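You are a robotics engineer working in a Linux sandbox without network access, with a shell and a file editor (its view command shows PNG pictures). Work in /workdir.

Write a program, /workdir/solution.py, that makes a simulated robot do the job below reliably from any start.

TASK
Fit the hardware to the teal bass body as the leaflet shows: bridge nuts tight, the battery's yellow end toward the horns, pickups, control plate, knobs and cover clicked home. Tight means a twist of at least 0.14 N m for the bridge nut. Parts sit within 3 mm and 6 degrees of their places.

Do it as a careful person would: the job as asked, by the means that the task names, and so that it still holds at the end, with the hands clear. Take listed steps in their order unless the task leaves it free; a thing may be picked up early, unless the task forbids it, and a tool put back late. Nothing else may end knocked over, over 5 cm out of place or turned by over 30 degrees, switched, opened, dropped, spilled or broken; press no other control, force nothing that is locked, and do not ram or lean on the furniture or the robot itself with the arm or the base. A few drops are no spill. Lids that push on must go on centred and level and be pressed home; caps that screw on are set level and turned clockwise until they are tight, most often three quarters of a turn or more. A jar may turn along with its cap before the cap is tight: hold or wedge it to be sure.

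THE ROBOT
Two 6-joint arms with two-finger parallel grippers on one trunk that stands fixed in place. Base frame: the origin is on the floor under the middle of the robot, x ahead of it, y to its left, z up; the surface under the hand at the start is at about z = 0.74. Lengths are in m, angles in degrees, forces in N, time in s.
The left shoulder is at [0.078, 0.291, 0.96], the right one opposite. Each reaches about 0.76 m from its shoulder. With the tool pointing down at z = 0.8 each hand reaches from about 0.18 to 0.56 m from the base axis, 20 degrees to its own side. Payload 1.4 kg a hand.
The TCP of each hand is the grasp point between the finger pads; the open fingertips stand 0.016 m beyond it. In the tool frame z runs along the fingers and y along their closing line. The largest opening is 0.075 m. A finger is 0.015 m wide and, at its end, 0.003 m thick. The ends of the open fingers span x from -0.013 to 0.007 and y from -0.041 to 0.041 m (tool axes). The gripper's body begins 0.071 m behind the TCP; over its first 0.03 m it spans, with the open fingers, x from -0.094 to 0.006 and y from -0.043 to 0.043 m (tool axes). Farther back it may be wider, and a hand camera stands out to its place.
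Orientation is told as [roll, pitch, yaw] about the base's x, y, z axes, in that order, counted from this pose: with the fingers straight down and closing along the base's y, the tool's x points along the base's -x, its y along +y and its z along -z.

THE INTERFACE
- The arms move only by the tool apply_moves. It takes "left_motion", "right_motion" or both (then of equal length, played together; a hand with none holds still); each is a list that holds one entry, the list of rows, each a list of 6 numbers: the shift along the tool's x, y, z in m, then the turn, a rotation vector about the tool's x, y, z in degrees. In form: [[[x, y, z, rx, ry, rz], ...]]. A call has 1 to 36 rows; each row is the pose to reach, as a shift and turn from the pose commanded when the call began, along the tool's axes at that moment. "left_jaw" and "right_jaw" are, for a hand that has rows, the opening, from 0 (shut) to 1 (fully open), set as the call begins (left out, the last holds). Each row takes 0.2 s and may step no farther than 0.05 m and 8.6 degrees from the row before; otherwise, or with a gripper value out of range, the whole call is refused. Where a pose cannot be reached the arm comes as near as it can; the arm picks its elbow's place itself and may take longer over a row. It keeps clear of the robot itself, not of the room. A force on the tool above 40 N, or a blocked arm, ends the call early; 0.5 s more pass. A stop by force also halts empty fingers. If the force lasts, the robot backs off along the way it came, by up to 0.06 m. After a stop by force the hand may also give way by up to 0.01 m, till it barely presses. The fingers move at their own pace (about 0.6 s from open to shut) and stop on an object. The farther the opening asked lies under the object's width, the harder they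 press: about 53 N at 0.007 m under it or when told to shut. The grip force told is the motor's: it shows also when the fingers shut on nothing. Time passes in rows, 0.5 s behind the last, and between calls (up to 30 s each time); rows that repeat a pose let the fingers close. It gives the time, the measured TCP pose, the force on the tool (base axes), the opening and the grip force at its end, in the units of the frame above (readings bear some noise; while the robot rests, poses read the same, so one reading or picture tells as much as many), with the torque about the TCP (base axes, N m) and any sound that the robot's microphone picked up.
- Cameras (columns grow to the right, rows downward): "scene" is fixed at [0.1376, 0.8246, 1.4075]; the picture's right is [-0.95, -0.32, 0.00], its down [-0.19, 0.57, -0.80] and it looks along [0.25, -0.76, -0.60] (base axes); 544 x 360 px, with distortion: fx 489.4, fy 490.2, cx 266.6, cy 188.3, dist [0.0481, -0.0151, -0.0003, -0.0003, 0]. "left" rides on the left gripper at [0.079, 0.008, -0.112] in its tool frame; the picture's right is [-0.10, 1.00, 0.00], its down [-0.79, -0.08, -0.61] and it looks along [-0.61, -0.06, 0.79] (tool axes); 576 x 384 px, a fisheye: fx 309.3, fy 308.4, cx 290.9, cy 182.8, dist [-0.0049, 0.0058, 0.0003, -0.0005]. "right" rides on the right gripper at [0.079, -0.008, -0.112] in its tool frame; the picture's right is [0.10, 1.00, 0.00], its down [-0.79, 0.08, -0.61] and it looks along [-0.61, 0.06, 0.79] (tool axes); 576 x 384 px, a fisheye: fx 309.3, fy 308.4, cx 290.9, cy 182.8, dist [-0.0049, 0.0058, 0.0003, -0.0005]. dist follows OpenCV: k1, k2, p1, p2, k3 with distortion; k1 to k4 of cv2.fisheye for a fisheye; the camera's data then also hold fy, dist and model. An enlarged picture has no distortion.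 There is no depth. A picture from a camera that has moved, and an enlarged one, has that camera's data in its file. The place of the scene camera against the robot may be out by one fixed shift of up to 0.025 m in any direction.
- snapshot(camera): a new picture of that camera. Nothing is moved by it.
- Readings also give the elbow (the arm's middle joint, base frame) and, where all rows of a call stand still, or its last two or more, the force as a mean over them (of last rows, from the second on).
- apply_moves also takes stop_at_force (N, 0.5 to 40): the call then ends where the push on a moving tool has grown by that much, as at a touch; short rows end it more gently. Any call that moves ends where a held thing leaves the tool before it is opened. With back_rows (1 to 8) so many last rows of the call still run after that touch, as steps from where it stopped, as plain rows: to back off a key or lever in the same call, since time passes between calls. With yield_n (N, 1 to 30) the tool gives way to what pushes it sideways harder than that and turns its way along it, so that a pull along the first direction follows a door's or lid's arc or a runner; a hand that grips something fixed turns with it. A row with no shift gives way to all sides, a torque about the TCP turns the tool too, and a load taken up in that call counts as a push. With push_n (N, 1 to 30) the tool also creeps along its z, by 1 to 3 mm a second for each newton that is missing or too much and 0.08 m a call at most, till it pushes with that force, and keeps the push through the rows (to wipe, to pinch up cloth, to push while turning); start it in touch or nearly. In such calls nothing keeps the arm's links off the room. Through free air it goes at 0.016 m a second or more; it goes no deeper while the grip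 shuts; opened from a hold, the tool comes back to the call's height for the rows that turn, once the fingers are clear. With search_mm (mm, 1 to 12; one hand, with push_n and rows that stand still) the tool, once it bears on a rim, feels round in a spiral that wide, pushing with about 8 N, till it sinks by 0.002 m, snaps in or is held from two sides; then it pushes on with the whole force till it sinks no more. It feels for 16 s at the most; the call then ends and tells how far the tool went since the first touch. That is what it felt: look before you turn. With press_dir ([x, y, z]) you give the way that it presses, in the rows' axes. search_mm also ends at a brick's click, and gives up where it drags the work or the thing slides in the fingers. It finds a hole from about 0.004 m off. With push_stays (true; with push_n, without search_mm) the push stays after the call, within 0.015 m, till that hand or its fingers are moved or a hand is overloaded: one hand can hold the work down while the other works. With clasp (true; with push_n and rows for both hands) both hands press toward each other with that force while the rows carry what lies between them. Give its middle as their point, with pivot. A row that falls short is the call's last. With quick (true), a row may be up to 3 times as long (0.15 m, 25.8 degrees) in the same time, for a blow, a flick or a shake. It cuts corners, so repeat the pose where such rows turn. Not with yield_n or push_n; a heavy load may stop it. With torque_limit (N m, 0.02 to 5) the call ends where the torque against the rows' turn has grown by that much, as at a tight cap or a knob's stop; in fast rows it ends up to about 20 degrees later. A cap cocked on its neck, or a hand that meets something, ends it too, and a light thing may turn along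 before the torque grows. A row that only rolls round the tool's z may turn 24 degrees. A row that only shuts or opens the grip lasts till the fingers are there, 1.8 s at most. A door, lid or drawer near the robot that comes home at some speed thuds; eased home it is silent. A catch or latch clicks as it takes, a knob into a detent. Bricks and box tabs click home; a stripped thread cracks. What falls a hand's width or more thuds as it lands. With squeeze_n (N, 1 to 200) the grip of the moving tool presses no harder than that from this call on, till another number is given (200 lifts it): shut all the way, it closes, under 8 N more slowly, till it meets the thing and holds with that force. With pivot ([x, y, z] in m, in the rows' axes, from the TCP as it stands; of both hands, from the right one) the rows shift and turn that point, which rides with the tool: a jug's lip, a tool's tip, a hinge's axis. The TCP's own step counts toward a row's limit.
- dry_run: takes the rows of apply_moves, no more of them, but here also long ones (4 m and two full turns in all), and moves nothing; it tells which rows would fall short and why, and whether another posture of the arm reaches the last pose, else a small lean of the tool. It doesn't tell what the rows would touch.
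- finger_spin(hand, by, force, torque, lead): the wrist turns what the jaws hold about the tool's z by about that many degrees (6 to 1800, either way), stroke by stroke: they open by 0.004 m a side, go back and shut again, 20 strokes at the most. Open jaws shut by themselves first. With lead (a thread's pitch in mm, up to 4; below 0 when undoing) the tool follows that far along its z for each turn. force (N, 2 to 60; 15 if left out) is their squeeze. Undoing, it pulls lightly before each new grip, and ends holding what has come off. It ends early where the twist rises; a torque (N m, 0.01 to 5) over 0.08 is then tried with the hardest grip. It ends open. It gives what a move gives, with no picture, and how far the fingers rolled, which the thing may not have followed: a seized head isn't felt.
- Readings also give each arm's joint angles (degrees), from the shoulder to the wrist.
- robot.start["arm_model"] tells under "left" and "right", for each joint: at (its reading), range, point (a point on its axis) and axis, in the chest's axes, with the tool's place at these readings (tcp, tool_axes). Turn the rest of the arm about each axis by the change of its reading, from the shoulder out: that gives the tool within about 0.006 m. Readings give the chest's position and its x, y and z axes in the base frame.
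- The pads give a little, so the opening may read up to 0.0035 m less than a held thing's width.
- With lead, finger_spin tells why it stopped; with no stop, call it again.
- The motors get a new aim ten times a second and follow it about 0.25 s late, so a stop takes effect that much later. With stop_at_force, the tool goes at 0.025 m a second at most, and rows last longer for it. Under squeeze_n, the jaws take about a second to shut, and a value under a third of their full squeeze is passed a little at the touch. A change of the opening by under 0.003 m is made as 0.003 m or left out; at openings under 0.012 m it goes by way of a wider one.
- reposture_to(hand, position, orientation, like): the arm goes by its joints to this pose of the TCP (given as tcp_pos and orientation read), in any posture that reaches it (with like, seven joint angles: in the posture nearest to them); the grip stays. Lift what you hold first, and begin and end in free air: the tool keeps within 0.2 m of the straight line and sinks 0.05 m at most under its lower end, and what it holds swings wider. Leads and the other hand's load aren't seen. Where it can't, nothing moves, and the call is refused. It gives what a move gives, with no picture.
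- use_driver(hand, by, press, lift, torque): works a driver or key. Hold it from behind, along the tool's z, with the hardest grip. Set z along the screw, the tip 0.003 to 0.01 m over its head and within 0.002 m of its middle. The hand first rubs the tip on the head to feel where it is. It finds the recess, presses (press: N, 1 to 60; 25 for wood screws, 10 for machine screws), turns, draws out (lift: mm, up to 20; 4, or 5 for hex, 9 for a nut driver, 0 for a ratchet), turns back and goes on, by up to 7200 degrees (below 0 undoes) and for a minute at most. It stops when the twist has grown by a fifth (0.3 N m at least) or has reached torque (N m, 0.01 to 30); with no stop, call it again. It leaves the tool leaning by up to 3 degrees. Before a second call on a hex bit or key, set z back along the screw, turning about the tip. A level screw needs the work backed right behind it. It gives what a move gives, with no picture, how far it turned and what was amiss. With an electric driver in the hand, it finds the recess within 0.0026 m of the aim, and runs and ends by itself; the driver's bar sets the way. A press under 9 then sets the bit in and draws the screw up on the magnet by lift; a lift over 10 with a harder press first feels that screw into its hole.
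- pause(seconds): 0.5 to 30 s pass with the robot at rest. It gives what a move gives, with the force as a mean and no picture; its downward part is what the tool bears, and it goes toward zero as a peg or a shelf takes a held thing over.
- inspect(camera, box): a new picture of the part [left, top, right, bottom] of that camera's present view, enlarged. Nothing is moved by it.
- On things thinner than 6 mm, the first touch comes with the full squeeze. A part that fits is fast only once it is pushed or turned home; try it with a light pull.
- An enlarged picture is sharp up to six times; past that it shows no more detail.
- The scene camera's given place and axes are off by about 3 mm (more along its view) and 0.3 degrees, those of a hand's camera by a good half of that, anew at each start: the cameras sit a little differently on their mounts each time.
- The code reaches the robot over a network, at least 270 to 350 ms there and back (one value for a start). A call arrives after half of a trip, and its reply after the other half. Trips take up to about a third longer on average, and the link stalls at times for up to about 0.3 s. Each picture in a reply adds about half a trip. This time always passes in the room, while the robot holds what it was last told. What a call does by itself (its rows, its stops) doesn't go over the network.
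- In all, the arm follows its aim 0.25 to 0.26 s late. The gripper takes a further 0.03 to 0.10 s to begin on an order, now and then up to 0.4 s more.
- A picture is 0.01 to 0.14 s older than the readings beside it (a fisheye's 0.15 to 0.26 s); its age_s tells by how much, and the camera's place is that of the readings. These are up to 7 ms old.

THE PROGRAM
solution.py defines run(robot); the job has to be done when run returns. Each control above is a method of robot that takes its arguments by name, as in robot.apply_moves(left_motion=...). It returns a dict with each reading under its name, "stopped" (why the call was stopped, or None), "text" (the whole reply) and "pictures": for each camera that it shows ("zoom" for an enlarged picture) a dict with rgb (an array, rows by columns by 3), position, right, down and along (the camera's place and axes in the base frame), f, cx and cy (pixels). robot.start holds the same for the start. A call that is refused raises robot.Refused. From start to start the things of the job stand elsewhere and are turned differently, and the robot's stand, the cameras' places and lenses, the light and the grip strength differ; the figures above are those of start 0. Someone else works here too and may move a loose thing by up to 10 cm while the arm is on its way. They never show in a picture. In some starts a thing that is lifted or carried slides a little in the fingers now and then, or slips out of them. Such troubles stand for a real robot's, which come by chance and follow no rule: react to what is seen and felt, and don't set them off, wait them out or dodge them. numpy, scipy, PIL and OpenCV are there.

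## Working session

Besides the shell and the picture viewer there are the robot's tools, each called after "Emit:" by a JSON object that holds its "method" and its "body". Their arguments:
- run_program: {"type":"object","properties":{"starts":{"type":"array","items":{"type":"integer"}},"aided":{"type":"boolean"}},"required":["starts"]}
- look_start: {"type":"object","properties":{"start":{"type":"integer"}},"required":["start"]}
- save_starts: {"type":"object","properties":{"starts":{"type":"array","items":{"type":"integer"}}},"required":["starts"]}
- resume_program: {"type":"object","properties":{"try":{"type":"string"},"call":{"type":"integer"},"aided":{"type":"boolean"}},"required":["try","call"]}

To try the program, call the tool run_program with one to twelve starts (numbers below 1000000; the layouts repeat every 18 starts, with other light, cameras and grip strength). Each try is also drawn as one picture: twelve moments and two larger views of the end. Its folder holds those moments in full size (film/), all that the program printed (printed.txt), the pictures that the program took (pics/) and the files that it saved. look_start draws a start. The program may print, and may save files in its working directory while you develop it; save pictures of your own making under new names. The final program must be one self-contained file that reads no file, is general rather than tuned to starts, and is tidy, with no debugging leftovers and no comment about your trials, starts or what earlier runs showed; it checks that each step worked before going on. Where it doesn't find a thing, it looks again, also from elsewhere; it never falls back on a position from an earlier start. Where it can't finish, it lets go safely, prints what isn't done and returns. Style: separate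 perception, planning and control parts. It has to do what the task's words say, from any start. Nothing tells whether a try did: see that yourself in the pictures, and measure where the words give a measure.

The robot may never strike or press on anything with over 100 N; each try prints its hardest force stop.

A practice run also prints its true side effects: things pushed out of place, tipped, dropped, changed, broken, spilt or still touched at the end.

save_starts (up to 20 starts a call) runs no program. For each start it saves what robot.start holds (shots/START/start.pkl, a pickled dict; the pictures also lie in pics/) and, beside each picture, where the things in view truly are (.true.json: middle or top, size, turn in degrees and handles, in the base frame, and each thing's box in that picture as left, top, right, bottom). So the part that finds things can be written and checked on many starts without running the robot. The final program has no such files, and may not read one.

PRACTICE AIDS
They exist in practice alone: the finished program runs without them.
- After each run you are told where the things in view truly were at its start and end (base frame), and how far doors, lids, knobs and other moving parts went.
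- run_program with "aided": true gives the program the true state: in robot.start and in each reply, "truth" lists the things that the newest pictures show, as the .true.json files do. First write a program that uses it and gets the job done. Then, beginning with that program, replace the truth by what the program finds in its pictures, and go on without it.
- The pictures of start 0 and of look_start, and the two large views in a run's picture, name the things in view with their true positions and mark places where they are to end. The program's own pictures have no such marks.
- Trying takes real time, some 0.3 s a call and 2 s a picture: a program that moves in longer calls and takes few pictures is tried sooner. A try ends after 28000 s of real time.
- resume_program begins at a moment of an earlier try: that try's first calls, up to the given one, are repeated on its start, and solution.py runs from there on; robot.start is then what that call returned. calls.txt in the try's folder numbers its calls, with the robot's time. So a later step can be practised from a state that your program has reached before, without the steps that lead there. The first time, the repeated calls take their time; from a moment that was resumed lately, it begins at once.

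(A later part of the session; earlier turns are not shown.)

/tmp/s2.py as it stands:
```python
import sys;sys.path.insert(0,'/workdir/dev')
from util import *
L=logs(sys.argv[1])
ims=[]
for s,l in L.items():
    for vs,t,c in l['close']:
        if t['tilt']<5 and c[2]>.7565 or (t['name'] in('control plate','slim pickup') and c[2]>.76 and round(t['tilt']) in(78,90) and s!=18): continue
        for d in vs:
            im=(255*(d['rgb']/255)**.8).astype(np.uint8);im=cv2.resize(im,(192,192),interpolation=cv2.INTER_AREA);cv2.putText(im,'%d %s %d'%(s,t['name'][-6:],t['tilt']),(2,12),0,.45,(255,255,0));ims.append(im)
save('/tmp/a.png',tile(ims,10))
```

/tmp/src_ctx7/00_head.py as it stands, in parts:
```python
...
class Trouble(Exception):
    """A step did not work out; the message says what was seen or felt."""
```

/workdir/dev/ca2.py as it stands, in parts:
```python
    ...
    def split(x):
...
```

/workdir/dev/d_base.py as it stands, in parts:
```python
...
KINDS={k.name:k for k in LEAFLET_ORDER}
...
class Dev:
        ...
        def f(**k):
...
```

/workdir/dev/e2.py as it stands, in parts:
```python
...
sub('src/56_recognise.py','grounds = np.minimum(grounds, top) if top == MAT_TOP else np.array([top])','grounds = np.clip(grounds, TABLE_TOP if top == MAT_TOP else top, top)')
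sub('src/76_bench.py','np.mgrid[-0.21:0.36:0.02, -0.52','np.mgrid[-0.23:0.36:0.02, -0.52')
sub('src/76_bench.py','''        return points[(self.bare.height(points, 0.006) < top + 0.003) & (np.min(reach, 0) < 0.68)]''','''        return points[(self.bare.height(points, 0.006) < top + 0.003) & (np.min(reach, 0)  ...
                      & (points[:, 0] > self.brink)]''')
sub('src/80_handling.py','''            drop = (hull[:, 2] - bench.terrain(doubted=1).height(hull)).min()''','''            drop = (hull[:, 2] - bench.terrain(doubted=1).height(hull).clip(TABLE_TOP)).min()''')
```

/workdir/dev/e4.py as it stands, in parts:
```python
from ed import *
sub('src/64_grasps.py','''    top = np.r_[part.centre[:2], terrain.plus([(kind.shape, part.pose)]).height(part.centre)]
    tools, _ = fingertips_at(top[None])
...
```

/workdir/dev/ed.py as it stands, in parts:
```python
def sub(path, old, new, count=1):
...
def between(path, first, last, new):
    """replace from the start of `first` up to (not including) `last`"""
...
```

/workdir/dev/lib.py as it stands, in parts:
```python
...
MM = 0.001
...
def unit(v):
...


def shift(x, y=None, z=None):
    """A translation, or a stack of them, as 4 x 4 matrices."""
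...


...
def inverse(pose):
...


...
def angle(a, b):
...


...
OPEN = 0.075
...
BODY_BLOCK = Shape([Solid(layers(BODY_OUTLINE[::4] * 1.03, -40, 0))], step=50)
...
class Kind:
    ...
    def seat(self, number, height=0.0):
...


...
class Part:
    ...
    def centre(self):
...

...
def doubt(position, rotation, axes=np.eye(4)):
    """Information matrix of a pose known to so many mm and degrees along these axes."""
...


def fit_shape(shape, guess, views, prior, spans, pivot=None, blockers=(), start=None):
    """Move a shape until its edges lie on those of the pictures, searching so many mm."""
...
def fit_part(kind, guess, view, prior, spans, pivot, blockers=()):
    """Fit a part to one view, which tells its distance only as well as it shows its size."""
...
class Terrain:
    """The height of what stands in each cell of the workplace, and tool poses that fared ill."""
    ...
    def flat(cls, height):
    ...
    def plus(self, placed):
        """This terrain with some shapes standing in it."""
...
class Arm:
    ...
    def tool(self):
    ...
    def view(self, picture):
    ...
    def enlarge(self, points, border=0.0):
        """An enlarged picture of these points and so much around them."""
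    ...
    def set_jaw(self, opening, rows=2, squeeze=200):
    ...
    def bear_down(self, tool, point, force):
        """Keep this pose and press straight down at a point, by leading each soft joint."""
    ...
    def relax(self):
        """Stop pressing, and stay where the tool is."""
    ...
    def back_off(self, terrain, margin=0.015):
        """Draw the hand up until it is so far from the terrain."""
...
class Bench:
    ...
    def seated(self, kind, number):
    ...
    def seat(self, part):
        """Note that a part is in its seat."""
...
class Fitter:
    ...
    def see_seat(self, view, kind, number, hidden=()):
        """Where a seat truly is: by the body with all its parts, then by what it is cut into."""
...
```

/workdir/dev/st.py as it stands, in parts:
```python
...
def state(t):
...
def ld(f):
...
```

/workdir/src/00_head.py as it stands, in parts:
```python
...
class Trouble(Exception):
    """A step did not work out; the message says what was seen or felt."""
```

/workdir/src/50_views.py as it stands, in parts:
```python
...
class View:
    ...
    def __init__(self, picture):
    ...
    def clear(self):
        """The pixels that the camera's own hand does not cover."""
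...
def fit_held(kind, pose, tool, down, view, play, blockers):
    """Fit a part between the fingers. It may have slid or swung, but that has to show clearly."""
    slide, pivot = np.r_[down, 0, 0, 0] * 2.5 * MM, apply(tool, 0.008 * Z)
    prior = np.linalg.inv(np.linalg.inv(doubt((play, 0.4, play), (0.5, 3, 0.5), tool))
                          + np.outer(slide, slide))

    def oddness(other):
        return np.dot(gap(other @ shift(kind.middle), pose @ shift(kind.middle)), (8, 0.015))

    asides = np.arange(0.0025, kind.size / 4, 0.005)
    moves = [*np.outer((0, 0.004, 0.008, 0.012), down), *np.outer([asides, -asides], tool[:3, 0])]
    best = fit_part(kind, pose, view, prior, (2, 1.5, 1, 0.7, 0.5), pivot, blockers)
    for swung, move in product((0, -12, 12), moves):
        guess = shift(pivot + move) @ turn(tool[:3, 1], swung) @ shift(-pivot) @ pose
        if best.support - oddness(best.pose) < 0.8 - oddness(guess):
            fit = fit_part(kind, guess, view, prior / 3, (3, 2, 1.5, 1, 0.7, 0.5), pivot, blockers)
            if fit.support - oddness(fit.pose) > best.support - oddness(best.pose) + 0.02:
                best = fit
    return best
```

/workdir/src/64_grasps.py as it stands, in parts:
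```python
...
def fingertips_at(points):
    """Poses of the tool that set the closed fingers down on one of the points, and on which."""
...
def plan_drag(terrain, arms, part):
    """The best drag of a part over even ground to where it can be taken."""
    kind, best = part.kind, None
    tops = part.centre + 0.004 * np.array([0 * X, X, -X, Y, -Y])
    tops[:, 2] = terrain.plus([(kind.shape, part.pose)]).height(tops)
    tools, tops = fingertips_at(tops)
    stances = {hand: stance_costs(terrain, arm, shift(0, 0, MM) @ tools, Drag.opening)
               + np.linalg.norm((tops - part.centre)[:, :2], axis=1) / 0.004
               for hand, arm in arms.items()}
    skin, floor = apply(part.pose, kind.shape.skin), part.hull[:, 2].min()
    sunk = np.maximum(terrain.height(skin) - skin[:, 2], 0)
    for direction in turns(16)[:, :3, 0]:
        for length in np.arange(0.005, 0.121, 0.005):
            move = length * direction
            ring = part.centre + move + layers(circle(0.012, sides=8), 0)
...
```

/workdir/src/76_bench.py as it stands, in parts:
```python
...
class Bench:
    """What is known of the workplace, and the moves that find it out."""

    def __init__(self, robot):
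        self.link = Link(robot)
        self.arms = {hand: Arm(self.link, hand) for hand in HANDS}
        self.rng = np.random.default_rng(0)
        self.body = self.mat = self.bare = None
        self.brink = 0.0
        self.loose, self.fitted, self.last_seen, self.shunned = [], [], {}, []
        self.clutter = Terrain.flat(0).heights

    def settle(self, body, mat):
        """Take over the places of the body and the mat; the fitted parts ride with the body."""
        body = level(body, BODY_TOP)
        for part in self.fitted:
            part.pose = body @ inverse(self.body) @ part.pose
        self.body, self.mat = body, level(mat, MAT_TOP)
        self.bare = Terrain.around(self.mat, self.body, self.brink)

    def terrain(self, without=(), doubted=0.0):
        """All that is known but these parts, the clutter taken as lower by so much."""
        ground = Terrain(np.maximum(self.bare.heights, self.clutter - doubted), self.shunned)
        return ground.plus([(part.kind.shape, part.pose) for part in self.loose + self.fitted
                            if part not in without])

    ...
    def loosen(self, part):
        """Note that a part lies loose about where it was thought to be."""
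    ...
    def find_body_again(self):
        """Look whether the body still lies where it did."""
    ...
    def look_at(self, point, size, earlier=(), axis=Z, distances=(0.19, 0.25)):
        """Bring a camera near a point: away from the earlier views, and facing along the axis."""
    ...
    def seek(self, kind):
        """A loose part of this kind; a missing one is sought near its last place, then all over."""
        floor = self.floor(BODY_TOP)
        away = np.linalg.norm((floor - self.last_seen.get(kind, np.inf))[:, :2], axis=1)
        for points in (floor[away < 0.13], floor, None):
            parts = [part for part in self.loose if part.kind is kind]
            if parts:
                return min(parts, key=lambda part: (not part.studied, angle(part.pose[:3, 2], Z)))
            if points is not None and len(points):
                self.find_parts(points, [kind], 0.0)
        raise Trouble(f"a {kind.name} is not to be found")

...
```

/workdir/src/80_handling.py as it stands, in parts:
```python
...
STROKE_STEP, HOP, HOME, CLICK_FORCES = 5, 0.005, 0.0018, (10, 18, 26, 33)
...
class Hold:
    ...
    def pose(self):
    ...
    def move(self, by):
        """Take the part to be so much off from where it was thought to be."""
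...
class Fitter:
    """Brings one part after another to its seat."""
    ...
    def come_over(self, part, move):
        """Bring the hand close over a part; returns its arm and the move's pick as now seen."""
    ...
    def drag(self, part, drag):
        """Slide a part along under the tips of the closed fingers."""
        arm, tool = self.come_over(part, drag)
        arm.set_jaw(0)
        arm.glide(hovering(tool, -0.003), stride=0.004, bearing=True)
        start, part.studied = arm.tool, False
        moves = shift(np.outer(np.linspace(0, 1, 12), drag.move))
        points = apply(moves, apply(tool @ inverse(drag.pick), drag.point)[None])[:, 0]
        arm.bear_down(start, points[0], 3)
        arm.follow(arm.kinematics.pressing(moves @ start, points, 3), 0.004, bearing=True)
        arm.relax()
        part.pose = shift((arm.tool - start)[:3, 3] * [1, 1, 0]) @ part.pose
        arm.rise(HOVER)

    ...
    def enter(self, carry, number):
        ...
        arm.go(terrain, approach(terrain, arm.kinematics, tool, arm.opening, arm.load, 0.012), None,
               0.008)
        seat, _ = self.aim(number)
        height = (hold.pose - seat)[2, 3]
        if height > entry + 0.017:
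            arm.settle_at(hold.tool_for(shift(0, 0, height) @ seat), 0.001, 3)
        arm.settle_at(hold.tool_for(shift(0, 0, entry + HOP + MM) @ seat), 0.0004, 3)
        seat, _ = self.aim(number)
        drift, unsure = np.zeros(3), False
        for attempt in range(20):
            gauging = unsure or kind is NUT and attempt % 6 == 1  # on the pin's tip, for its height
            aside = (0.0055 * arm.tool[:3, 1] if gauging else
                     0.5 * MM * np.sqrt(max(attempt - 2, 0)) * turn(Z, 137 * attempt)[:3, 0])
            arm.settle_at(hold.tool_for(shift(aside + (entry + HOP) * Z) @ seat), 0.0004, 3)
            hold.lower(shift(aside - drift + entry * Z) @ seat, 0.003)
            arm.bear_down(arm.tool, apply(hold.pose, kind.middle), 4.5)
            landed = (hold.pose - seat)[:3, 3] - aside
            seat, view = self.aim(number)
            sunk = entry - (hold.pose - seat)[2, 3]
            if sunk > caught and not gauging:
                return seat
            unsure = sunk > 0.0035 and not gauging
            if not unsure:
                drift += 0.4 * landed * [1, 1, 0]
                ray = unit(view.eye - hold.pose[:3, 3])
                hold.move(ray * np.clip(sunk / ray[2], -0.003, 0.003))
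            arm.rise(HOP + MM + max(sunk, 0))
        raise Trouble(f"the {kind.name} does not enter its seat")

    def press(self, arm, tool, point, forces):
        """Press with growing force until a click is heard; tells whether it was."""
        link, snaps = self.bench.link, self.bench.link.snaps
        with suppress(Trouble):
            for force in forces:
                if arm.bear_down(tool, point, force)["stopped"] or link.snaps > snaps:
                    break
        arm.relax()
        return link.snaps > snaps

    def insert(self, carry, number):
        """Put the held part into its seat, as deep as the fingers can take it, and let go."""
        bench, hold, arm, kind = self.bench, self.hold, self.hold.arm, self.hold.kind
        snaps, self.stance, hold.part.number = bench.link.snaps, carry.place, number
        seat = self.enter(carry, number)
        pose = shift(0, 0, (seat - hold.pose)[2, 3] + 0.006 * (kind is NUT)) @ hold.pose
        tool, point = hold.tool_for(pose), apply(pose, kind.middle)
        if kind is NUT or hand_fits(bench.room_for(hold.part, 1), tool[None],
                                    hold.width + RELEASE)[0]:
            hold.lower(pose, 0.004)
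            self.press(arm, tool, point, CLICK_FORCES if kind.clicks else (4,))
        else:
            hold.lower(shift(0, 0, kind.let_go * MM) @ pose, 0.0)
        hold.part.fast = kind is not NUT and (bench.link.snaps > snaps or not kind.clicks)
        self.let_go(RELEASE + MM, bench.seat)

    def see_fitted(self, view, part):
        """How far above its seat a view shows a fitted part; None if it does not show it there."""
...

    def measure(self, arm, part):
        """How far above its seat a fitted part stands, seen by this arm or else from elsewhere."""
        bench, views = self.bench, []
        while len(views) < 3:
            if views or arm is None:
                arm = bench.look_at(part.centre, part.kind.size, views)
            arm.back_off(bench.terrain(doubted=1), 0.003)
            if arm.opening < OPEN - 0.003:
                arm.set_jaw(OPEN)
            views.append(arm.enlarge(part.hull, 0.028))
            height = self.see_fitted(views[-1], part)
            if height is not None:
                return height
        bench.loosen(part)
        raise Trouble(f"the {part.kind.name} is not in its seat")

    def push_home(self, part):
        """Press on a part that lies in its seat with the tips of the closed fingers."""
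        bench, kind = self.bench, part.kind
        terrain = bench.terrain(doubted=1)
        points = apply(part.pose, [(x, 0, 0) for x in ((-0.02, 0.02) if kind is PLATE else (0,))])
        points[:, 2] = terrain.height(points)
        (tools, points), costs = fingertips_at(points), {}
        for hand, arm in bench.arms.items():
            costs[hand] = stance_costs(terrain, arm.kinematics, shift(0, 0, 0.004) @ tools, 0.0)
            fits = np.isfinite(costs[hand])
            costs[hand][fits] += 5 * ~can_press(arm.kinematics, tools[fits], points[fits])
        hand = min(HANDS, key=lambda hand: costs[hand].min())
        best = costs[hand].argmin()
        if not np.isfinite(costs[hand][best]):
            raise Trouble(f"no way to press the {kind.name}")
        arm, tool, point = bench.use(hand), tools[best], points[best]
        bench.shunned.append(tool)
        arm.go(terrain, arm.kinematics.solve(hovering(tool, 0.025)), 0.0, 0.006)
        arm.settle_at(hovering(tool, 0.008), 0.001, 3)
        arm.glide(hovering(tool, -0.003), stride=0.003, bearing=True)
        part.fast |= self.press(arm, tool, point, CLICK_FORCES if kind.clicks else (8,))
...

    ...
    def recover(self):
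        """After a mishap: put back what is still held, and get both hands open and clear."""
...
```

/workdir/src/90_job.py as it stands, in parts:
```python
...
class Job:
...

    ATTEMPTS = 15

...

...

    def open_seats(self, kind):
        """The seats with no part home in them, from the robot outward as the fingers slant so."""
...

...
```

View /tmp/a.png

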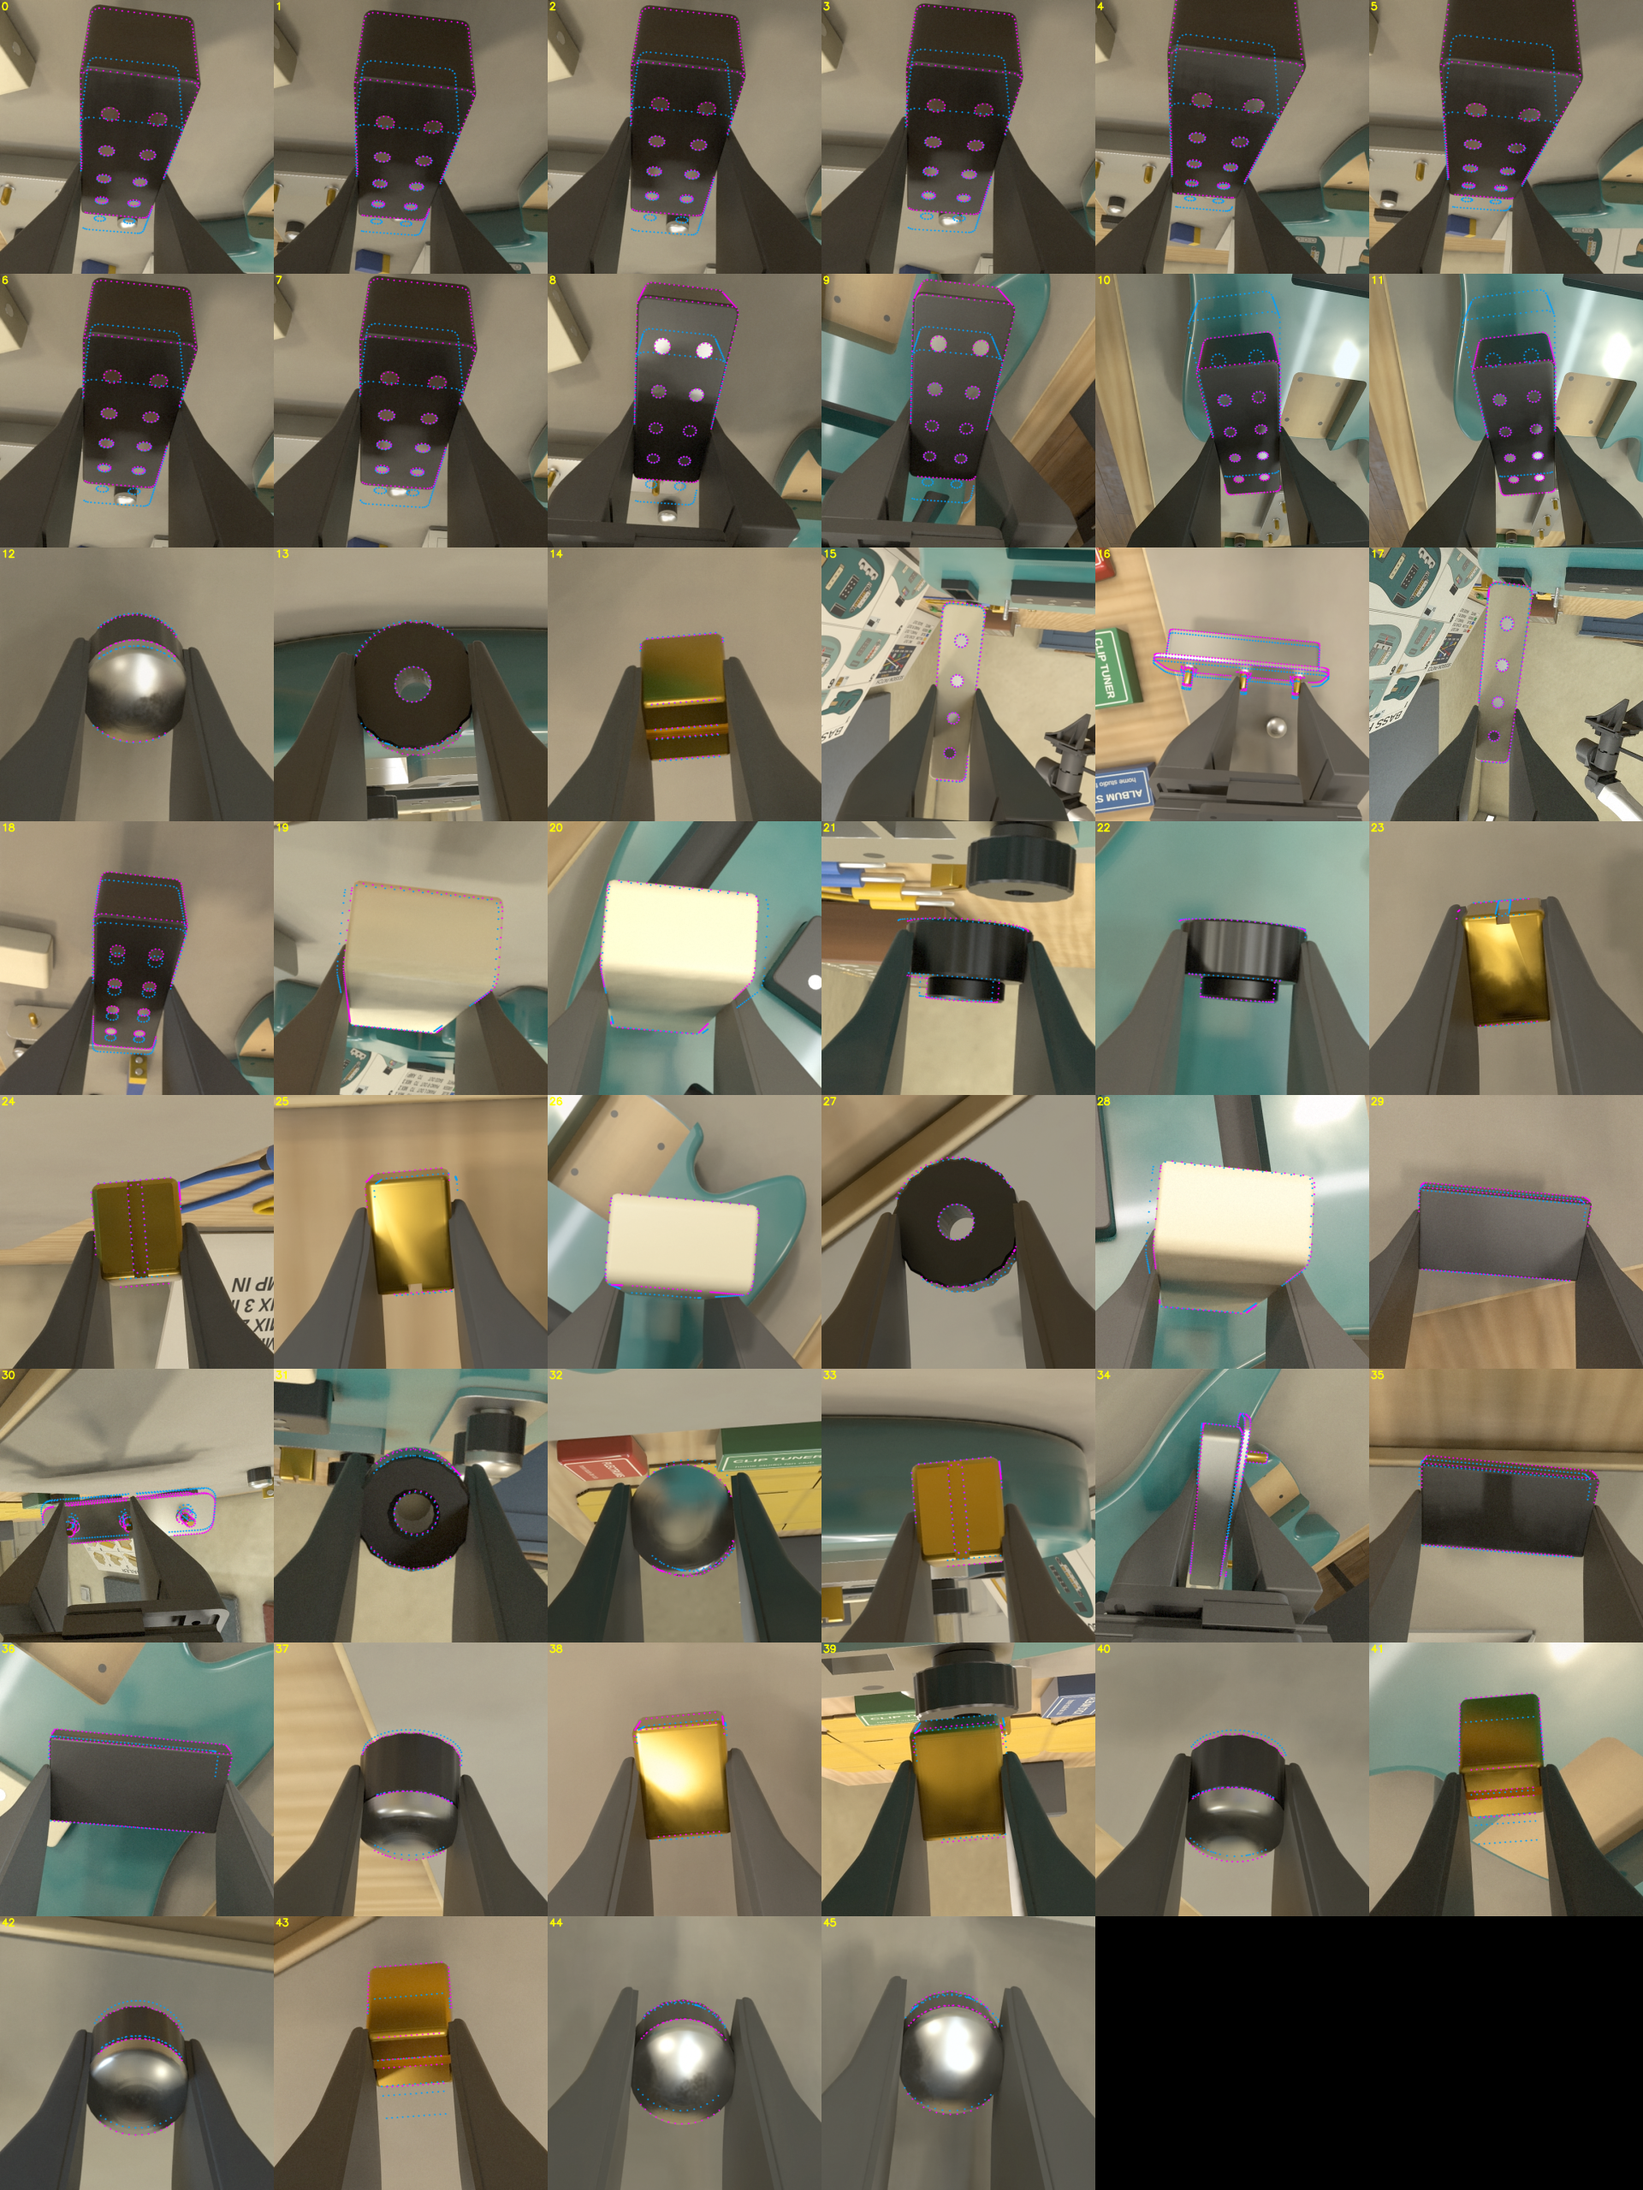

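```bash
cd /workdir/dev && cat s2.py; python3 s2.py 2>&1 | head -80; grep -n "== knob 2" -A14 ../runs/046_start63/log.txt | cut -c1-170 | head -30
```

```text
import re,glob,sys,collections
import numpy as np
R=collections.defaultdict(list)
for f in sorted(glob.glob('/workdir/runs/04[0-9]_*/log.txt')+glob.glob('/workdir/runs/0[5-9][0-9]_*/log.txt')):
    if len(sys.argv)>1 and not any(a in f for a in sys.argv[1:]): continue
    kind=None;s=[];last=None
    for l in open(f):
        if l.startswith('=='): kind=' '.join(l.split()[1:-1]);s=[]
        m=re.match(r'   aim off \(([^)]*)\)',l)
        if m: s=['%.0f|'%-float(m[1].split()[2])]
        m=re.match(r'   bear (\S+) \(([^)]*)\)',l)
        if m:
            v=np.array(m[2].split(),float);s.append('%s:%.0f/%.0f'%(m[1],v[2],np.hypot(*v[:2])))
        if 'snap' in l: s.append('*')
        if l.startswith('  measure'): s.append('m'+l.split()[2])
        if l.startswith(('CHECKPOINT','  TROUBLE')) and s: R[kind].append(' '.join(s));s=[]
for k in ('knob','battery cover','control plate'):
    print(k);print('\n'.join(sorted(R[k],key=lambda s:float(s.split('|')[0]) if '|' in s else 99)))
knob
-6|
5| 10:5/1 18:-2/2 26:-6/2 33:0/2 m-0.3 10:-0/0 * 18:-2/1 m-0.1
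5| 10:0/1 * 18:-1/2 m0.7
6| 10:4/0 18:4/1 26:-1/5 33:-2/5 m0.9 10:0/3 * 18:-1/3 m-0.1
6| 10:1/2 18:-1/2 * 26:-4/3 m0.8
6| 10:-1/0 * 18:-3/1 m0.3
6| 10:-0/1 * 18:-3/3 m0.0
6| 10:3/1 18:2/2 26:-0/3 33:-14/9 mNOT mNOT mNOT
6| 10:-1/0 * 18:-2/1 m-0.5
7| 10:-2/0 * 18:-4/1 m0.7
8| 10:-1/0 * 18:-3/1 m0.3
8| m0.7 10:0/1 * 18:-1/2 m-0.3
9| 10:-0/2 m2.0 10:1/1 * 18:-1/1 m-0.6
9| 10:-1/1 m1.2 10:0/1 * 18:-1/0 m0.0
9| 10:0/0 * 18:-2/2 m-2.3
9| 10:-0/1 * 18:-2/2 m0.5
9| 10:-0/0 18:-2/2 26:-5/5 * 33:-10/6 m0.2
9| 10:-1/0 * 18:-3/0 m1.4
9| 10:1/0 * 18:-1/1 m0.5
9| 10:-1/0 * 18:-3/1 m-0.9
9| 10:1/1 * 18:-2/1 m0.1
9| 10:-0/1 * 18:-2/0 m-0.0
9| 10:1/1 * 18:-1/1 m0.2
10| 10:-1/1 * 18:-4/1 m1.2
10| 10:-1/2 * 18:-3/1 m-1.2
10| 10:-0/0 * 18:-3/1 m0.1
10| 10:-1/0 * 18:-2/0 m-0.5
10| 10:-0/0 * 18:-2/1 m-0.6
10| 10:-1/1 * 18:-3/1 m-0.3
10| 10:-1/1 * 18:-4/1 m0.8
10| 10:-1/1 * 18:-3/1 m0.9
10| 10:-1/1 * 18:-3/0 m-0.6
10| 10:-1/0 * 18:-3/1 m-0.5
10| 10:-1/1 * 18:-3/2 m0.0
10| 10:-1/1 * 18:-3/3 m0.3
10| 10:-1/1 * 18:-4/3 m0.8
10| 10:1/0 * 18:-1/2 m0.6
10| 10:-0/0 * 18:-2/0 m-0.3
10| 10:-0/1 * 18:-2/1 m-0.1
10| m0.4 10:1/1 * 18:-1/1 m0.1
10| 10:-0/0 * 18:-2/1 m-0.3
10| 10:-1/1 * 18:-3/0 m-0.5
10| 10:-1/0 * 18:-3/1 m0.2
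10| 10:0/0 * 18:-2/1 m0.3
10| 10:-1/1 * 18:-4/3 m0.1
10| 10:0/1 * 18:-1/1 m-0.1
10| 10:-1/1 * 18:-4/1 m0.4
11| 10:-1/1 * 18:-3/1 m-0.2
11| 10:-1/1 * 18:-4/2 m0.6
11| 10:-1/1 * 18:-3/1 m-2.9
11| m1.2 10:0/3 * 18:-1/3 m-3.9
11| 10:-1/0 * 18:-4/2 m0.3
11| 10:-1/1 * 18:-3/1 m0.3
11| 10:-0/1 * 18:-2/1 m-1.3
11| 10:-1/1 * 18:-3/1 m0.1
11| 10:-2/0 * 18:-5/2 m0.0
11| 10:-2/1 * 18:-5/2 m0.7
12| 10:-2/0 * 18:-5/1 m0.4
12| 10:-2/1 * 18:-4/0 m-0.7
12| 10:-2/1 * 18:-4/1 m-0.4
12| 10:-2/1 * 18:-4/1 m0.3
battery cover
0|
5| 10:-1/1 * 18:-4/2 m-0.3
5| 10:-2/1 * 18:-4/1 m1.3
6| m0.7 10:-0/2 * 18:-3/2 m0.5
6| m1.5 10:-2/2 * 18:-5/1 m-0.1
6| 10:-1/1 * 18:-4/1 m-0.0
6| 10:-0/1 * 18:-3/1 m-0.5
6| m0.8 10:-0/1 * 18:-3/2 m3.0 10:-1/0 18:-2/0 26:-6/3 33:-11/5 m-0.9
7| 10:-2/1 * 18:-5/2 m-0.2
7| 10:-2/1 * 18:-5/4 m-0.2
7| 10:-1/1 * 18:-3/1 m1.4
7| m1.1 10:-2/1 * 18:-6/4 m0.1
7| 10:-2/2 * 18:-5/4 m-0.2
8| 10:-3/1 * 18:-6/2 m0.8
8| 10:-2/0 * 18:-5/2 m1.7
8| m3.2 10:-2/2 * 18:-5/4 m5.2 10:-2/2 18:-4/3 26:-9/7 33:-0/2 m-0.5
8| 10:-1/1 * 18:-3/1 m0.2
181:== knob 2
182-  study [872|1124] knob (237 -336 762) T0 s0.56 n 3 sup 0.66 col 1.00 sure 9.0
183-  plan [872|1127] right  c1.4 r1.2 w19 o30 0>0 
184-  sight (2.2 -0.5 -0.5) 0.7 deg sup 0.67
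185-  held (-4.0 0.2 2.3 0.1 0.4 0.0) 0.71 w17.8
186-   aim off (3.9 -2.1 13.1 -0.2 -1.0 0.0) held (0.0 0.3 0.5 -0.1 -0.2 -0.0) 0.71 seat (0.2 1.0 -0.7) 0.00 0.75
187-   aim off (0.8 -1.5 4.2 -1.0 -1.3 0.0) held (0.1 0.0 0.9 -0.0 -1.6 0.0) 0.71 seat (-0.3 1.7 -0.5) 0.00 0.77
188-   aim off (-0.6 -0.6 -6.4 -1.1 -0.2 0.0) held (-0.1 -0.2 0.1 0.3 -0.3 0.0) 0.62 seat (1.0 0.0 -1.0) 0.00 0.76
189-   bear 10 (-0.9 0.2 3.3) 0.3 deg F (-2 -2 12)
190-   bear 18 (-1.6 -0.2 2.1) 0.2 deg F (-1 -3 20)
191-   bear 26 (-2.9 -1.6 -0.0) 0.6 deg F (-1 -1 26)
192-   bear 33 (-8.6 1.0 -14.5) 1.5 deg F (-1 2 27)
193-   ! [902|1155]  ['heard: thud, thud']
194-  measure [905|1157] NOT THERE col 0.07 []
195-  measure [907|1159] NOT THERE col 0.07 []
--
199:== knob 2
200-  TROUBLE [923|1176] the knob is not where it was
201-Trying again: the knob is not where it was.
202:== knob 2
203-  study [937|1190] knob (277 -382 762) T0 s0.69 n 3 sup 0.66 col 1.00 sure 9.0
204-  plan [937|1192] right  c1.4 r1.2 w19 o30 0>0 
205-  sight (1.7 0.2 0.7) 0.6 deg sup 0.67
206-  held (-0.3 0.0 -0.2 -0.2 -0.6 0.0) 0.82 w17.5
207-   aim off (0.4 -2.7 12.4 0.4 0.3 -0.0) held (0.2 0.9 0.8 -0.0 -0.7 -0.1) 0.78 seat (-0.6 0.6 -0.2) 0.77 0.61
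208-   aim off (0.1 -0.6 5.4 -0.1 0.1 -0.0) held (-0.1 0.1 -0.1 -0.1 -0.1 0.0) 0.77 seat (-0.6 1.0 0.1) 0.80 0.69
209-   aim off (1.1 2.8 -2.1 0.6 -0.2 0.0) held (-0.0 0.2 0.1 -0.1 0.2 -0.0) 0.77 seat (-0.9 0.7 -0.1) 0.80 0.73
210-   aim off (-0.2 -0.8 -10.3 -1.8 -1.7 -0.0) held (-0.3 0.3 0.1 0.3 2.9 -0.1) 0.61 seat (-1.6 0.6 0.6) 0.81 0.73
211-   bear 10 (-0.6 0.8 -1.3) 0.2 deg F (-0 -3 10)
212-   ! [968|1220]  ['heard: snap']
```

```bash
cd /workdir/dev && sed -i "s/for k in ('knob','battery cover','control plate'):/for k in os.environ.get('K','knob').split(','):/; s/^import re,glob,sys,collections/import re,glob,sys,collections,os/" s2.py && K="wide pickup,slim pickup,control plate" python3 s2.py | grep -v "| 10:-*[01]/. \* 18" | head -70; K="saddle,battery,bridge" python3 s2.py | grep -v "| 4:-*[01]/. m-*[01]\.[0-9]$" | head -60
```

```text
wide pickup
-3|
-2|
0|
1|
2|
7| m0.8 10:-0/1 * 18:-2/1 m0.3
8| m2.6 10:-0/2 * 18:-2/2 m-0.2
10| 10:-1/1 18:-2/2 26:-4/6 33:-8/8 * m0.1
11| m2.1 10:-1/2 * 18:-3/3 m-0.1
11| m2.0 10:-1/2 * 18:-3/3 m-0.4
12| m1.4 10:-0/1 * 18:-2/1 m0.5
12| m1.1 10:-0/1 * 18:-2/2 m-0.2
13| m1.3 10:-1/1 * 18:-3/2 m0.4
13| m1.1 10:-1/2 * 18:-3/3 m-0.4
14| m1.1 10:-1/1 * 18:-3/2 m0.4
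15| m1.2 10:0/0 * 18:-2/1 m1.3
16| m2.9 10:0/1 * 18:-2/1 m-0.1
18| 10:-2/1 * 18:-4/1 m-0.2
19| m0.8 10:-1/1 * 18:-3/1 m0.2
slim pickup
5| m1.5 10:-1/1 * 18:-3/2 m0.6
7| m1.0 10:0/2 * 18:-2/2 m0.1
8| m1.6 10:0/1 * 18:-2/2 m0.2
9| m1.8 10:-1/1 * 18:-4/2 m0.4
9| m1.2 10:0/2 * 18:-2/1 m0.0
10| m1.5 10:-1/2 * 18:-4/3 m-0.7
10| m1.0 10:0/1 * 18:-1/1 m0.1
10| m1.5 10:0/2 * 18:-1/1 m0.1
10| m1.3 10:0/2 * 18:-2/0 m0.6
11| m1.3 10:-0/1 * 18:-2/2 m0.3
11| m1.0 10:0/1 * 18:-1/1 m0.8
11| m0.5 10:-1/2 * 18:-2/2 m0.0
12| m1.6 10:0/1 * 18:-2/2 m0.3
12| m1.8 10:-0/2 * 18:-3/3 m0.2
12| m1.5 10:-0/1 * 18:-3/2 m0.1
13| m1.6 10:-1/1 * 18:-3/1 m0.3
14| m1.2 10:-0/2 * 18:-2/3 m0.2
15| m0.8 10:-1/1 * 18:-2/1 m0.3
18| 10:-2/1 * 18:-5/2 m-0.2
19| 10:-2/1 18:-5/3 26:1/3 m1.1 10:1/0 * 18:-1/1 m0.2
control plate
6| 10:-0/1 18:-1/0 * 26:-4/1 m-0.7
7| 10:1/1 m1.3 10:1/1 18:-0/1 * 26:-1/1 m-0.4
8| m1.7 10:0/1 * 18:-1/1 m-0.3
8| 10:-0/1 18:-2/2 * 26:-5/5 m-0.1
9| m2.1 10:1/0 * 18:-1/1 m-1.0
9| 10:1/1 18:0/1 * 26:-3/5 m0.1
10| m1.3 10:1/1 * 18:-1/1 m-0.8
10| m2.2 10:1/2 18:-0/2 * 26:-1/2 m0.1
11| m2.4 10:2/1 * 18:0/1 m-0.2
11| 10:-0/1 18:-2/1 * 26:-5/2 m-0.5
11| m1.6 10:1/2 18:0/2 * 26:-1/2 m-0.8
12| 10:2/1 18:0/2 * 26:-3/4 m-0.1
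12| 10:-1/1 18:-3/1 * 26:-5/1 m0.4
12| 10:-1/1 18:-3/1 * 26:-5/2 m-0.1
12| m1.7 10:0/1 18:-1/1 * 26:-3/2 m-0.4
12| 10:0/1 18:-0/1 * 26:-4/6 m0.1
13| m0.8 10:0/0 18:-1/1 * 26:-3/3 m-0.4
15| 10:-1/1 18:-3/2 * 26:-6/2 m0.1
16| 10:-1/2 18:-2/1 * 26:-4/1 m-0.0
saddle
-0|
4| m3.0 8:-0/1 m-0.8
5| m-0.6
5| m0.2
6| m-0.1
6| m0.6
6| m0.4
6| m0.2
6| m0.5
6| m-0.4
6| m0.7
6| m0.6
6| m-0.8
6| m0.4
7| m0.2
7| m-0.2
7| m4.4 8:-11/6 m5.7 8:2/2 m4.0 8:-14/6 m-3.0
7| m0.7
7| 4:-2/0 m-0.3
7| 4:-2/0 m-0.1
7| m-0.2
7| m0.1
7| 4:-2/0 m0.6
7| m-0.7
7| m0.1
7| m0.5
7| m0.2
7| 4:-3/1 m-0.0
7| m0.3
7| m-0.4
7| m0.5
7| m0.1
7| m0.5
7| m-0.9
7| m0.3
8| 4:-2/1 m0.5
8| m-0.5
8| 4:-2/0 m0.1
8| m0.9
8| 4:-2/0 m0.1
8| 4:-2/0 m0.2
8| 4:-2/0 m0.1
8| 4:-2/1 m-0.1
8| 4:-2/0 m0.3
8| 4:-2/1 m-0.3
8| m0.6
8| m0.7
8| 4:-2/0 m-0.1
8| 4:-2/0 m0.2
8| m0.4
8| m-0.8
8| m-0.6
8| 4:-2/0 m0.4
9| 4:-2/0 m0.3
9| m0.6
9| 4:-2/1 m-0.6
9| 4:-2/1 m0.7
9| 4:-2/0 m-0.6
9| 4:-2/0 m-0.0
```

```bash
cd /workdir/dev && cat > /tmp/e.py <<'E'
from ed import *
sub('src/50_views.py','''    moves = [*np.outer((0, 0.004, 0.008, 0.012), down), *np.outer([asides, -asides], tool[:3, 0])]
''','''    moves = [*np.outer((0, 0.004, 0.008, 0.012), down), *np.outer([asides, -asides], tool[:3, 0]),
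             *np.outer((-0.0015, 0.0015), tool[:3, 1])]
''')
sub('src/64_grasps.py','''    tops[:, 2] = terrain.plus([(kind.shape, part.pose)]).height(tops)
    tools, tops = fingertips_at(tops)
''','''    tops[:, 2] = Terrain.flat(0).plus([(kind.shape, part.pose)]).height(tops)
    tools, tops = fingertips_at(tops[tops[:, 2] > part.centre[2]])
''')
sub('src/80_handling.py','''        arm, tool = self.come_over(part, drag)
        arm.set_jaw(0)
''','''        arm, tool = self.come_over(part, drag)
        self.bench.shunned.append(tool)
        arm.set_jaw(0)
''')
sub('src/80_handling.py','''        drift, unsure = np.zeros(3), False
''','''        drift, farther, unsure = np.zeros(3), 0.0, False
''')
sub('src/80_handling.py','''                ray = unit(view.eye - hold.pose[:3, 3])
                hold.move(ray * np.clip(sunk / ray[2], -0.003, 0.003))
''','''                ray = unit(hold.pose[:3, 3] - view.eye)
                error = np.clip(sunk / ray[2], -0.003, 0.003)
                hold.move(error * ray)
                farther += error
            if abs(farther) > 0.0085:
                raise Trouble(f"the {kind.name} does not come down on the rim of its seat")
''')
sub('src/80_handling.py','''    def press(self, arm, tool, point, forces):
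        """Press with growing force until a click is heard; tells whether it was."""
        link, snaps = self.bench.link, self.bench.link.snaps
        with suppress(Trouble):
            for force in forces:
                if arm.bear_down(tool, point, force)["stopped"] or link.snaps > snaps:
                    break
        arm.relax()
        return link.snaps > snaps
''','''    def press(self, arm, tool, point, forces, play=np.inf):
        """Press with growing force until a click is heard; tells whether it was.

        If the tool stays above its pose by more than the play, the part is perched on something.
        """
        link, snaps, perched = self.bench.link, self.bench.link.snaps, False
        with suppress(Trouble):
            for force in forces:
                stopped = arm.bear_down(tool, point, force)["stopped"]
                perched = (arm.tool - tool)[2, 3] > play and link.snaps == snaps
                if stopped or perched or link.snaps > snaps:
                    break
        arm.relax()
        if perched:
            raise Trouble("the part does not go down into its seat")
        return link.snaps > snaps
''')
sub('src/80_handling.py','''            self.press(arm, tool, point, CLICK_FORCES if kind.clicks else (4,))
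''','''            self.press(arm, tool, point, *((CLICK_FORCES, 0.0028) if kind.clicks else ((4,),)))
''')
between('src/80_handling.py','''    def measure(self, arm, part):''','''    def push_home(self, part):''','''    def measure(self, arm, part):
        """How far above its seat a fitted part stands, seen by this arm or else from elsewhere.

        A part that should be home by now is given a second look if it does not seem so.
        """
        bench, views, heights = self.bench, [], []
        while len(views) < 3 and len(heights) <= part.fast and min(heights, default=1) > HOME:
            if views or arm is None:
                arm = bench.look_at(part.centre, part.kind.size, views)
            arm.back_off(bench.terrain(doubted=1), 0.003)
            if arm.opening < OPEN - 0.003:
                arm.set_jaw(OPEN)
            views.append(arm.enlarge(part.hull, 0.028))
            height = self.see_fitted(views[-1], part)
            heights += [] if height is None else [height]
        if not heights:
            bench.loosen(part)
            raise Trouble(f"the {part.kind.name} is not in its seat")
        return min(heights)

''')
sub('src/00_head.py','''    """A step did not work out; the message says what was seen or felt."""
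''','''    """A step did not work out; the message says what was seen or felt."""


class Missing(Trouble):
    """A part was sought all over and not found."""
''')
sub('src/76_bench.py','raise Trouble(f"a {kind.name} is not to be found")','raise Missing(f"a {kind.name} is not to be found")')
between('src/90_job.py','''    ATTEMPTS = 15''','''    def open_seats''','''    def __init__(self, robot):
        self.bench = Bench(robot)
        self.fitter = Fitter(self.bench)

    def persist(self, step, *arguments, patience=15):
        """Do a step; after a mishap clear the hands, look at the body and try again."""
        self.bench.shunned.clear()
        while True:
            try:
                return step(*arguments)
            except Trouble as trouble:
                patience -= 5 if isinstance(trouble, Missing) else 1
                if self.bench.body is not None:
                    self.fitter.recover()
                if patience <= 0:
                    raise
                print(f"Trying again: {trouble}.")
                if self.bench.body is not None:
                    with suppress(Trouble):
                        self.bench.find_body_again()

''')
E
PYTHONPATH=. python3 /tmp/e.py && cd .. && python3 dev/build.py && python3 dev/names.py; cat dev/m3.py; grep -h "measure" runs/046_start57/log.txt | head -5
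```

```text
undefined {}
unused []
unused attrs []
long []
from st import *
import lib
import collections
R=collections.defaultdict(list);LAST={}
cm=lib.colour_match
def cm2(view,kind,pose,blockers,floor=0):
    r=cm(view,kind,pose,blockers,floor);LAST['c']=r;LAST['f']=[f for f in LAST['fits'] if f.pose is pose][0];return r
lib.colour_match=cm2
fs=lib.fit_shape
def fs2(*a,**k):
    r=fs(*a,**k);LAST.setdefault('fits',[]).append(r);LAST['fits']=LAST['fits'][-20:];return r
lib.fit_shape=fs2
for run in sys.argv[1:]:
    files=sorted(glob.glob(run+'/v_*_meas.pkl'));i=0;pend=[]
    for l in open(run+'/log.txt'):
        if l.startswith('  measure'): pend.append((files[i],l));i+=1
        if l.startswith('CHECKPOINT') and pend:
            b=state(l.split()[-1]);f=Fitter(b);v,_=ld(pend[-1][0]);name=pend[-1][0];pend=[]
            last=b.fitted[-1]
            h=f.see_fitted(v,last);R[last.kind.name+' THERE'].append((LAST['f'].support,LAST['f'].length/last.kind.size,LAST['c'],h is not None))
            if h is None: print('MISS',name,R[last.kind.name+' THERE'][-1])
            for kind in LEAFLET_ORDER:
                for n in range(len(kind.seats)):
                    if b.seated(kind,n) or kind.host and not b.seated(kind.host,0): continue
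                    p=Part(kind,b.body@kind.seat(n),number=n)
                    if v.shows(p.hull).mean()<.6: continue
                    try: h=f.see_fitted(v,p)
                    except Trouble: continue
                    R[kind.name].append((LAST['f'].support,LAST['f'].length/kind.size,LAST['c'],h is not None))
                    if h is not None: print('FALSE',name,kind.name,R[kind.name][-1])
for k,x in sorted(R.items()):
    x=np.array(x)
    if 'THERE' in k: print(k,len(x),x.min(0),np.sort(x[:,2])[:4])
    else: print(k,len(x),x.max(0))
  measure [151|325] -0.1 col 0.95 [([0.446, 0.03, 0.788], 0)]
  measure [232|430] 1.2 col 0.76 [([0.446, -0.05, 0.789], 0)]
  measure [246|440] 0.0 col 0.96 [([0.446, -0.05, 0.788], 0)]
  measure [283|473] 0.6 col 0.95 [([0.446, 0.122, 0.797], 0)]
  measure [321|510] 6.5 col 0.81 [([0.392, 0.11, 0.816], 0)]
```

```bash
cd /workdir/dev && cat > m4.py <<'E'
from st import *
import lib,re,collections
NOM={'wide pickup':.788,'slim pickup':.788,'bridge':.797,'bridge nut':.810,'saddle':.806,'control plate':.791,'knob':.807,'battery':.785,'battery cover':.798}
R=collections.defaultdict(list)
def see(f,view,part,seat,mode):
    kind,bench=part.kind,f.bench
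    body=seat@inverse(kind.seat(part.number))
    blockers=[(BODY_BLOCK,body,0.)]+[(o.kind.shape,body@inverse(bench.body)@o.pose,0.) for o in bench.fitted if o is not part]
    pr=doubt((.4,.4,3),(1.5,1.5,.7));sp=(2.5,2,1.5,1,.7,.5)
    if mode==0: fits=[fit_shape(kind.shape,shift(0,0,h)@seat,[view],pr,sp,blockers=blockers) for h in np.arange(0,kind.entry,3.5)*MM]
    else: fits=[fit_part(kind,shift(0,0,h)@seat,view,pr,sp,seat[:3,3],blockers) for h in np.arange(0,kind.entry,3.5)*MM]
    fit=max(fits,key=lambda fit:fit.support-.2*((seat-fit.pose)[2,3]>.0025)-(mode==2)*8*max((fit.pose-seat)[2,3],0))
    return (fit.pose-seat)[2,3]*1e3
for run in sys.argv[1:]:
    files=sorted(glob.glob(run+'/v_*_meas.pkl'));i=0;pend=[]
    for l in open(run+'/log.txt'):
        if l.startswith('=='): kind=KINDS[' '.join(l.split()[1:-1])];number=int(l.split()[-1]);pend=[]
        if l.startswith('  measure'): pend.append((files[i],l));i+=1
        if l.startswith('CHECKPOINT') and pend:
            b=state(l.split()[-1]);f=Fitter(b);part=b.seated(kind,number)
            for name,l in pend:
                m=re.findall(r'\[([\d.]+), ([-\d.]+), ([\d.]+)\]',l)
                if len(m)!=1 or 'NOT' in l: continue
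                true=(float(m[0][2])-NOM[kind.name])*1e3;v,_=ld(name)
                try: seat=f.see_seat(v,kind,number)
                except Trouble: print('no seat',name);continue
                e=[see(f,v,part,seat,k)-true for k in range(3)];R[kind.name].append(e)
                if max(map(abs,e))>1.8: print(name[8:],kind.name,'true %.0f'%true,np.round(e,1),'slant %.0f'%angle(v.eye-seat[:3,3],Z))
            pend=[]
for k,x in R.items():
    x=np.array(x);print(k,len(x),'mean',x.mean(0),'sd',x.std(0))
E
OMP_NUM_THREADS=1 python3 m4.py ../runs/04[456]_*
```

```text
044_start52/v_067_meas.pkl bridge nut true 6 [2.2 0.9 0.9] slant 16
044_start52/v_157_meas.pkl knob true 0 [-2.4 -0.3 -0.3] slant 25
044_start52/v_178_meas.pkl battery true 0 [2.1 2.7 2.7] slant 9
044_start53/v_066_meas.pkl bridge nut true 6 [-0.  -2.  -2.1] slant 32
044_start54/v_136_meas.pkl knob true 0 [-2.2  1.6 -0.6] slant 14
044_start54/v_156_meas.pkl battery true 0 [-2.  -0.7 -0.7] slant 11
044_start54/v_168_meas.pkl battery cover true 1 [ 1.8 -0.6 -0.6] slant 15
044_start68/v_054_meas.pkl bridge nut true 6 [ 1.3 -2.9 -2.9] slant 19
044_start68/v_065_meas.pkl bridge nut true 6 [-0.1 -2.3 -2.3] slant 32
044_start69/v_119_meas.pkl knob true 0 [1.8 4.  0.2] slant 9
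044_start79/v_061_meas.pkl bridge nut true 6 [ 1.7  2.8 -1.3] slant 5
044_start79/v_062_meas.pkl bridge nut true 0 [1.3 2.  1.3] slant 25
no seat ../runs/045_start55/v_049_meas.pkl
045_start55/v_056_meas.pkl bridge nut true 6 [ 0.2 -2.  -2. ] slant 19
045_start55/v_064_meas.pkl bridge nut true 6 [ 1.8 -3.9 -3.9] slant 10
045_start58/v_059_meas.pkl bridge nut true 6 [-0.1 -0.9 -2.3] slant 18
045_start58/v_104_meas.pkl control plate true 1 [0.  2.6 0.4] slant 9
045_start58/v_139_meas.pkl battery true 0 [0.3 3.1 3.1] slant 23
045_start59/v_039_meas.pkl slim pickup true 0 [0.2 1.8 1.3] slant 19
045_start59/v_063_meas.pkl bridge nut true 6 [ 0.2 -2.6 -2.6] slant 19
045_start59/v_155_meas.pkl battery true 0 [9.  5.5 5.5] slant 6
045_start64/v_157_meas.pkl knob true 0 [ 1.2  4.3 -0.1] slant 5
046_start56/v_055_meas.pkl bridge nut true 6 [ 2.2  0.9 -1.2] slant 5
046_start56/v_168_meas.pkl knob true 0 [0.5 4.6 0. ] slant 4
046_start57/v_052_meas.pkl bridge nut true 6 [ 0.4 -2.4 -2.4] slant 19
046_start57/v_060_meas.pkl bridge nut true 6 [ 0.2 -2.1 -2.6] slant 20
046_start57/v_138_meas.pkl battery true 0 [ 5.2 12.6 -1.2] slant 12
046_start57/v_149_meas.pkl battery cover true 0 [7.9 4.4 0.6] slant 15
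046_start60/v_038_meas.pkl slim pickup true 1 [-0.8  2.6 -0.7] slant 9
046_start60/v_166_meas.pkl knob true 0 [-1.9 -0.  -0. ] slant 24
046_start60/v_235_meas.pkl battery true 0 [-1.5  5.3 -1.5] slant 23
046_start63/v_070_meas.pkl bridge nut true 0 [ 1.9 -0.3 -0.3] slant 25
046_start63/v_103_meas.pkl saddle true 0 [-0.9 -2.  -2. ] slant 37
046_start73/v_053_meas.pkl bridge nut true 6 [ 0.7 -0.8 -1.9] slant 18
046_start73/v_063_meas.pkl bridge nut true 6 [ 1.7 -1.9 -1.9] slant 6
no seat ../runs/046_start73/v_146_meas.pkl
wide pickup 27 mean [0.2  0.31 0.22] sd [0.59 0.48 0.4 ]
slim pickup 34 mean [0.19 0.63 0.19] sd [0.32 0.75 0.52]
bridge 17 mean [0.21 0.14 0.06] sd [0.25 0.95 0.87]
bridge nut 73 mean [ 0.81 -0.3  -0.56] sd [0.63 1.21 1.08]
saddle 64 mean [ 0.03 -0.56 -0.58] sd [0.44 0.61 0.57]
control plate 23 mean [-0.34  0.43  0.14] sd [0.43 0.7  0.44]
knob 52 mean [-0.01  0.11 -0.26] sd [0.79 1.17 0.49]
battery 17 mean [0.49 1.54 0.28] sd [2.67 3.44 1.82]
battery cover 22 mean [0.34 0.59 0.37] sd [1.78 0.95 0.46]
```

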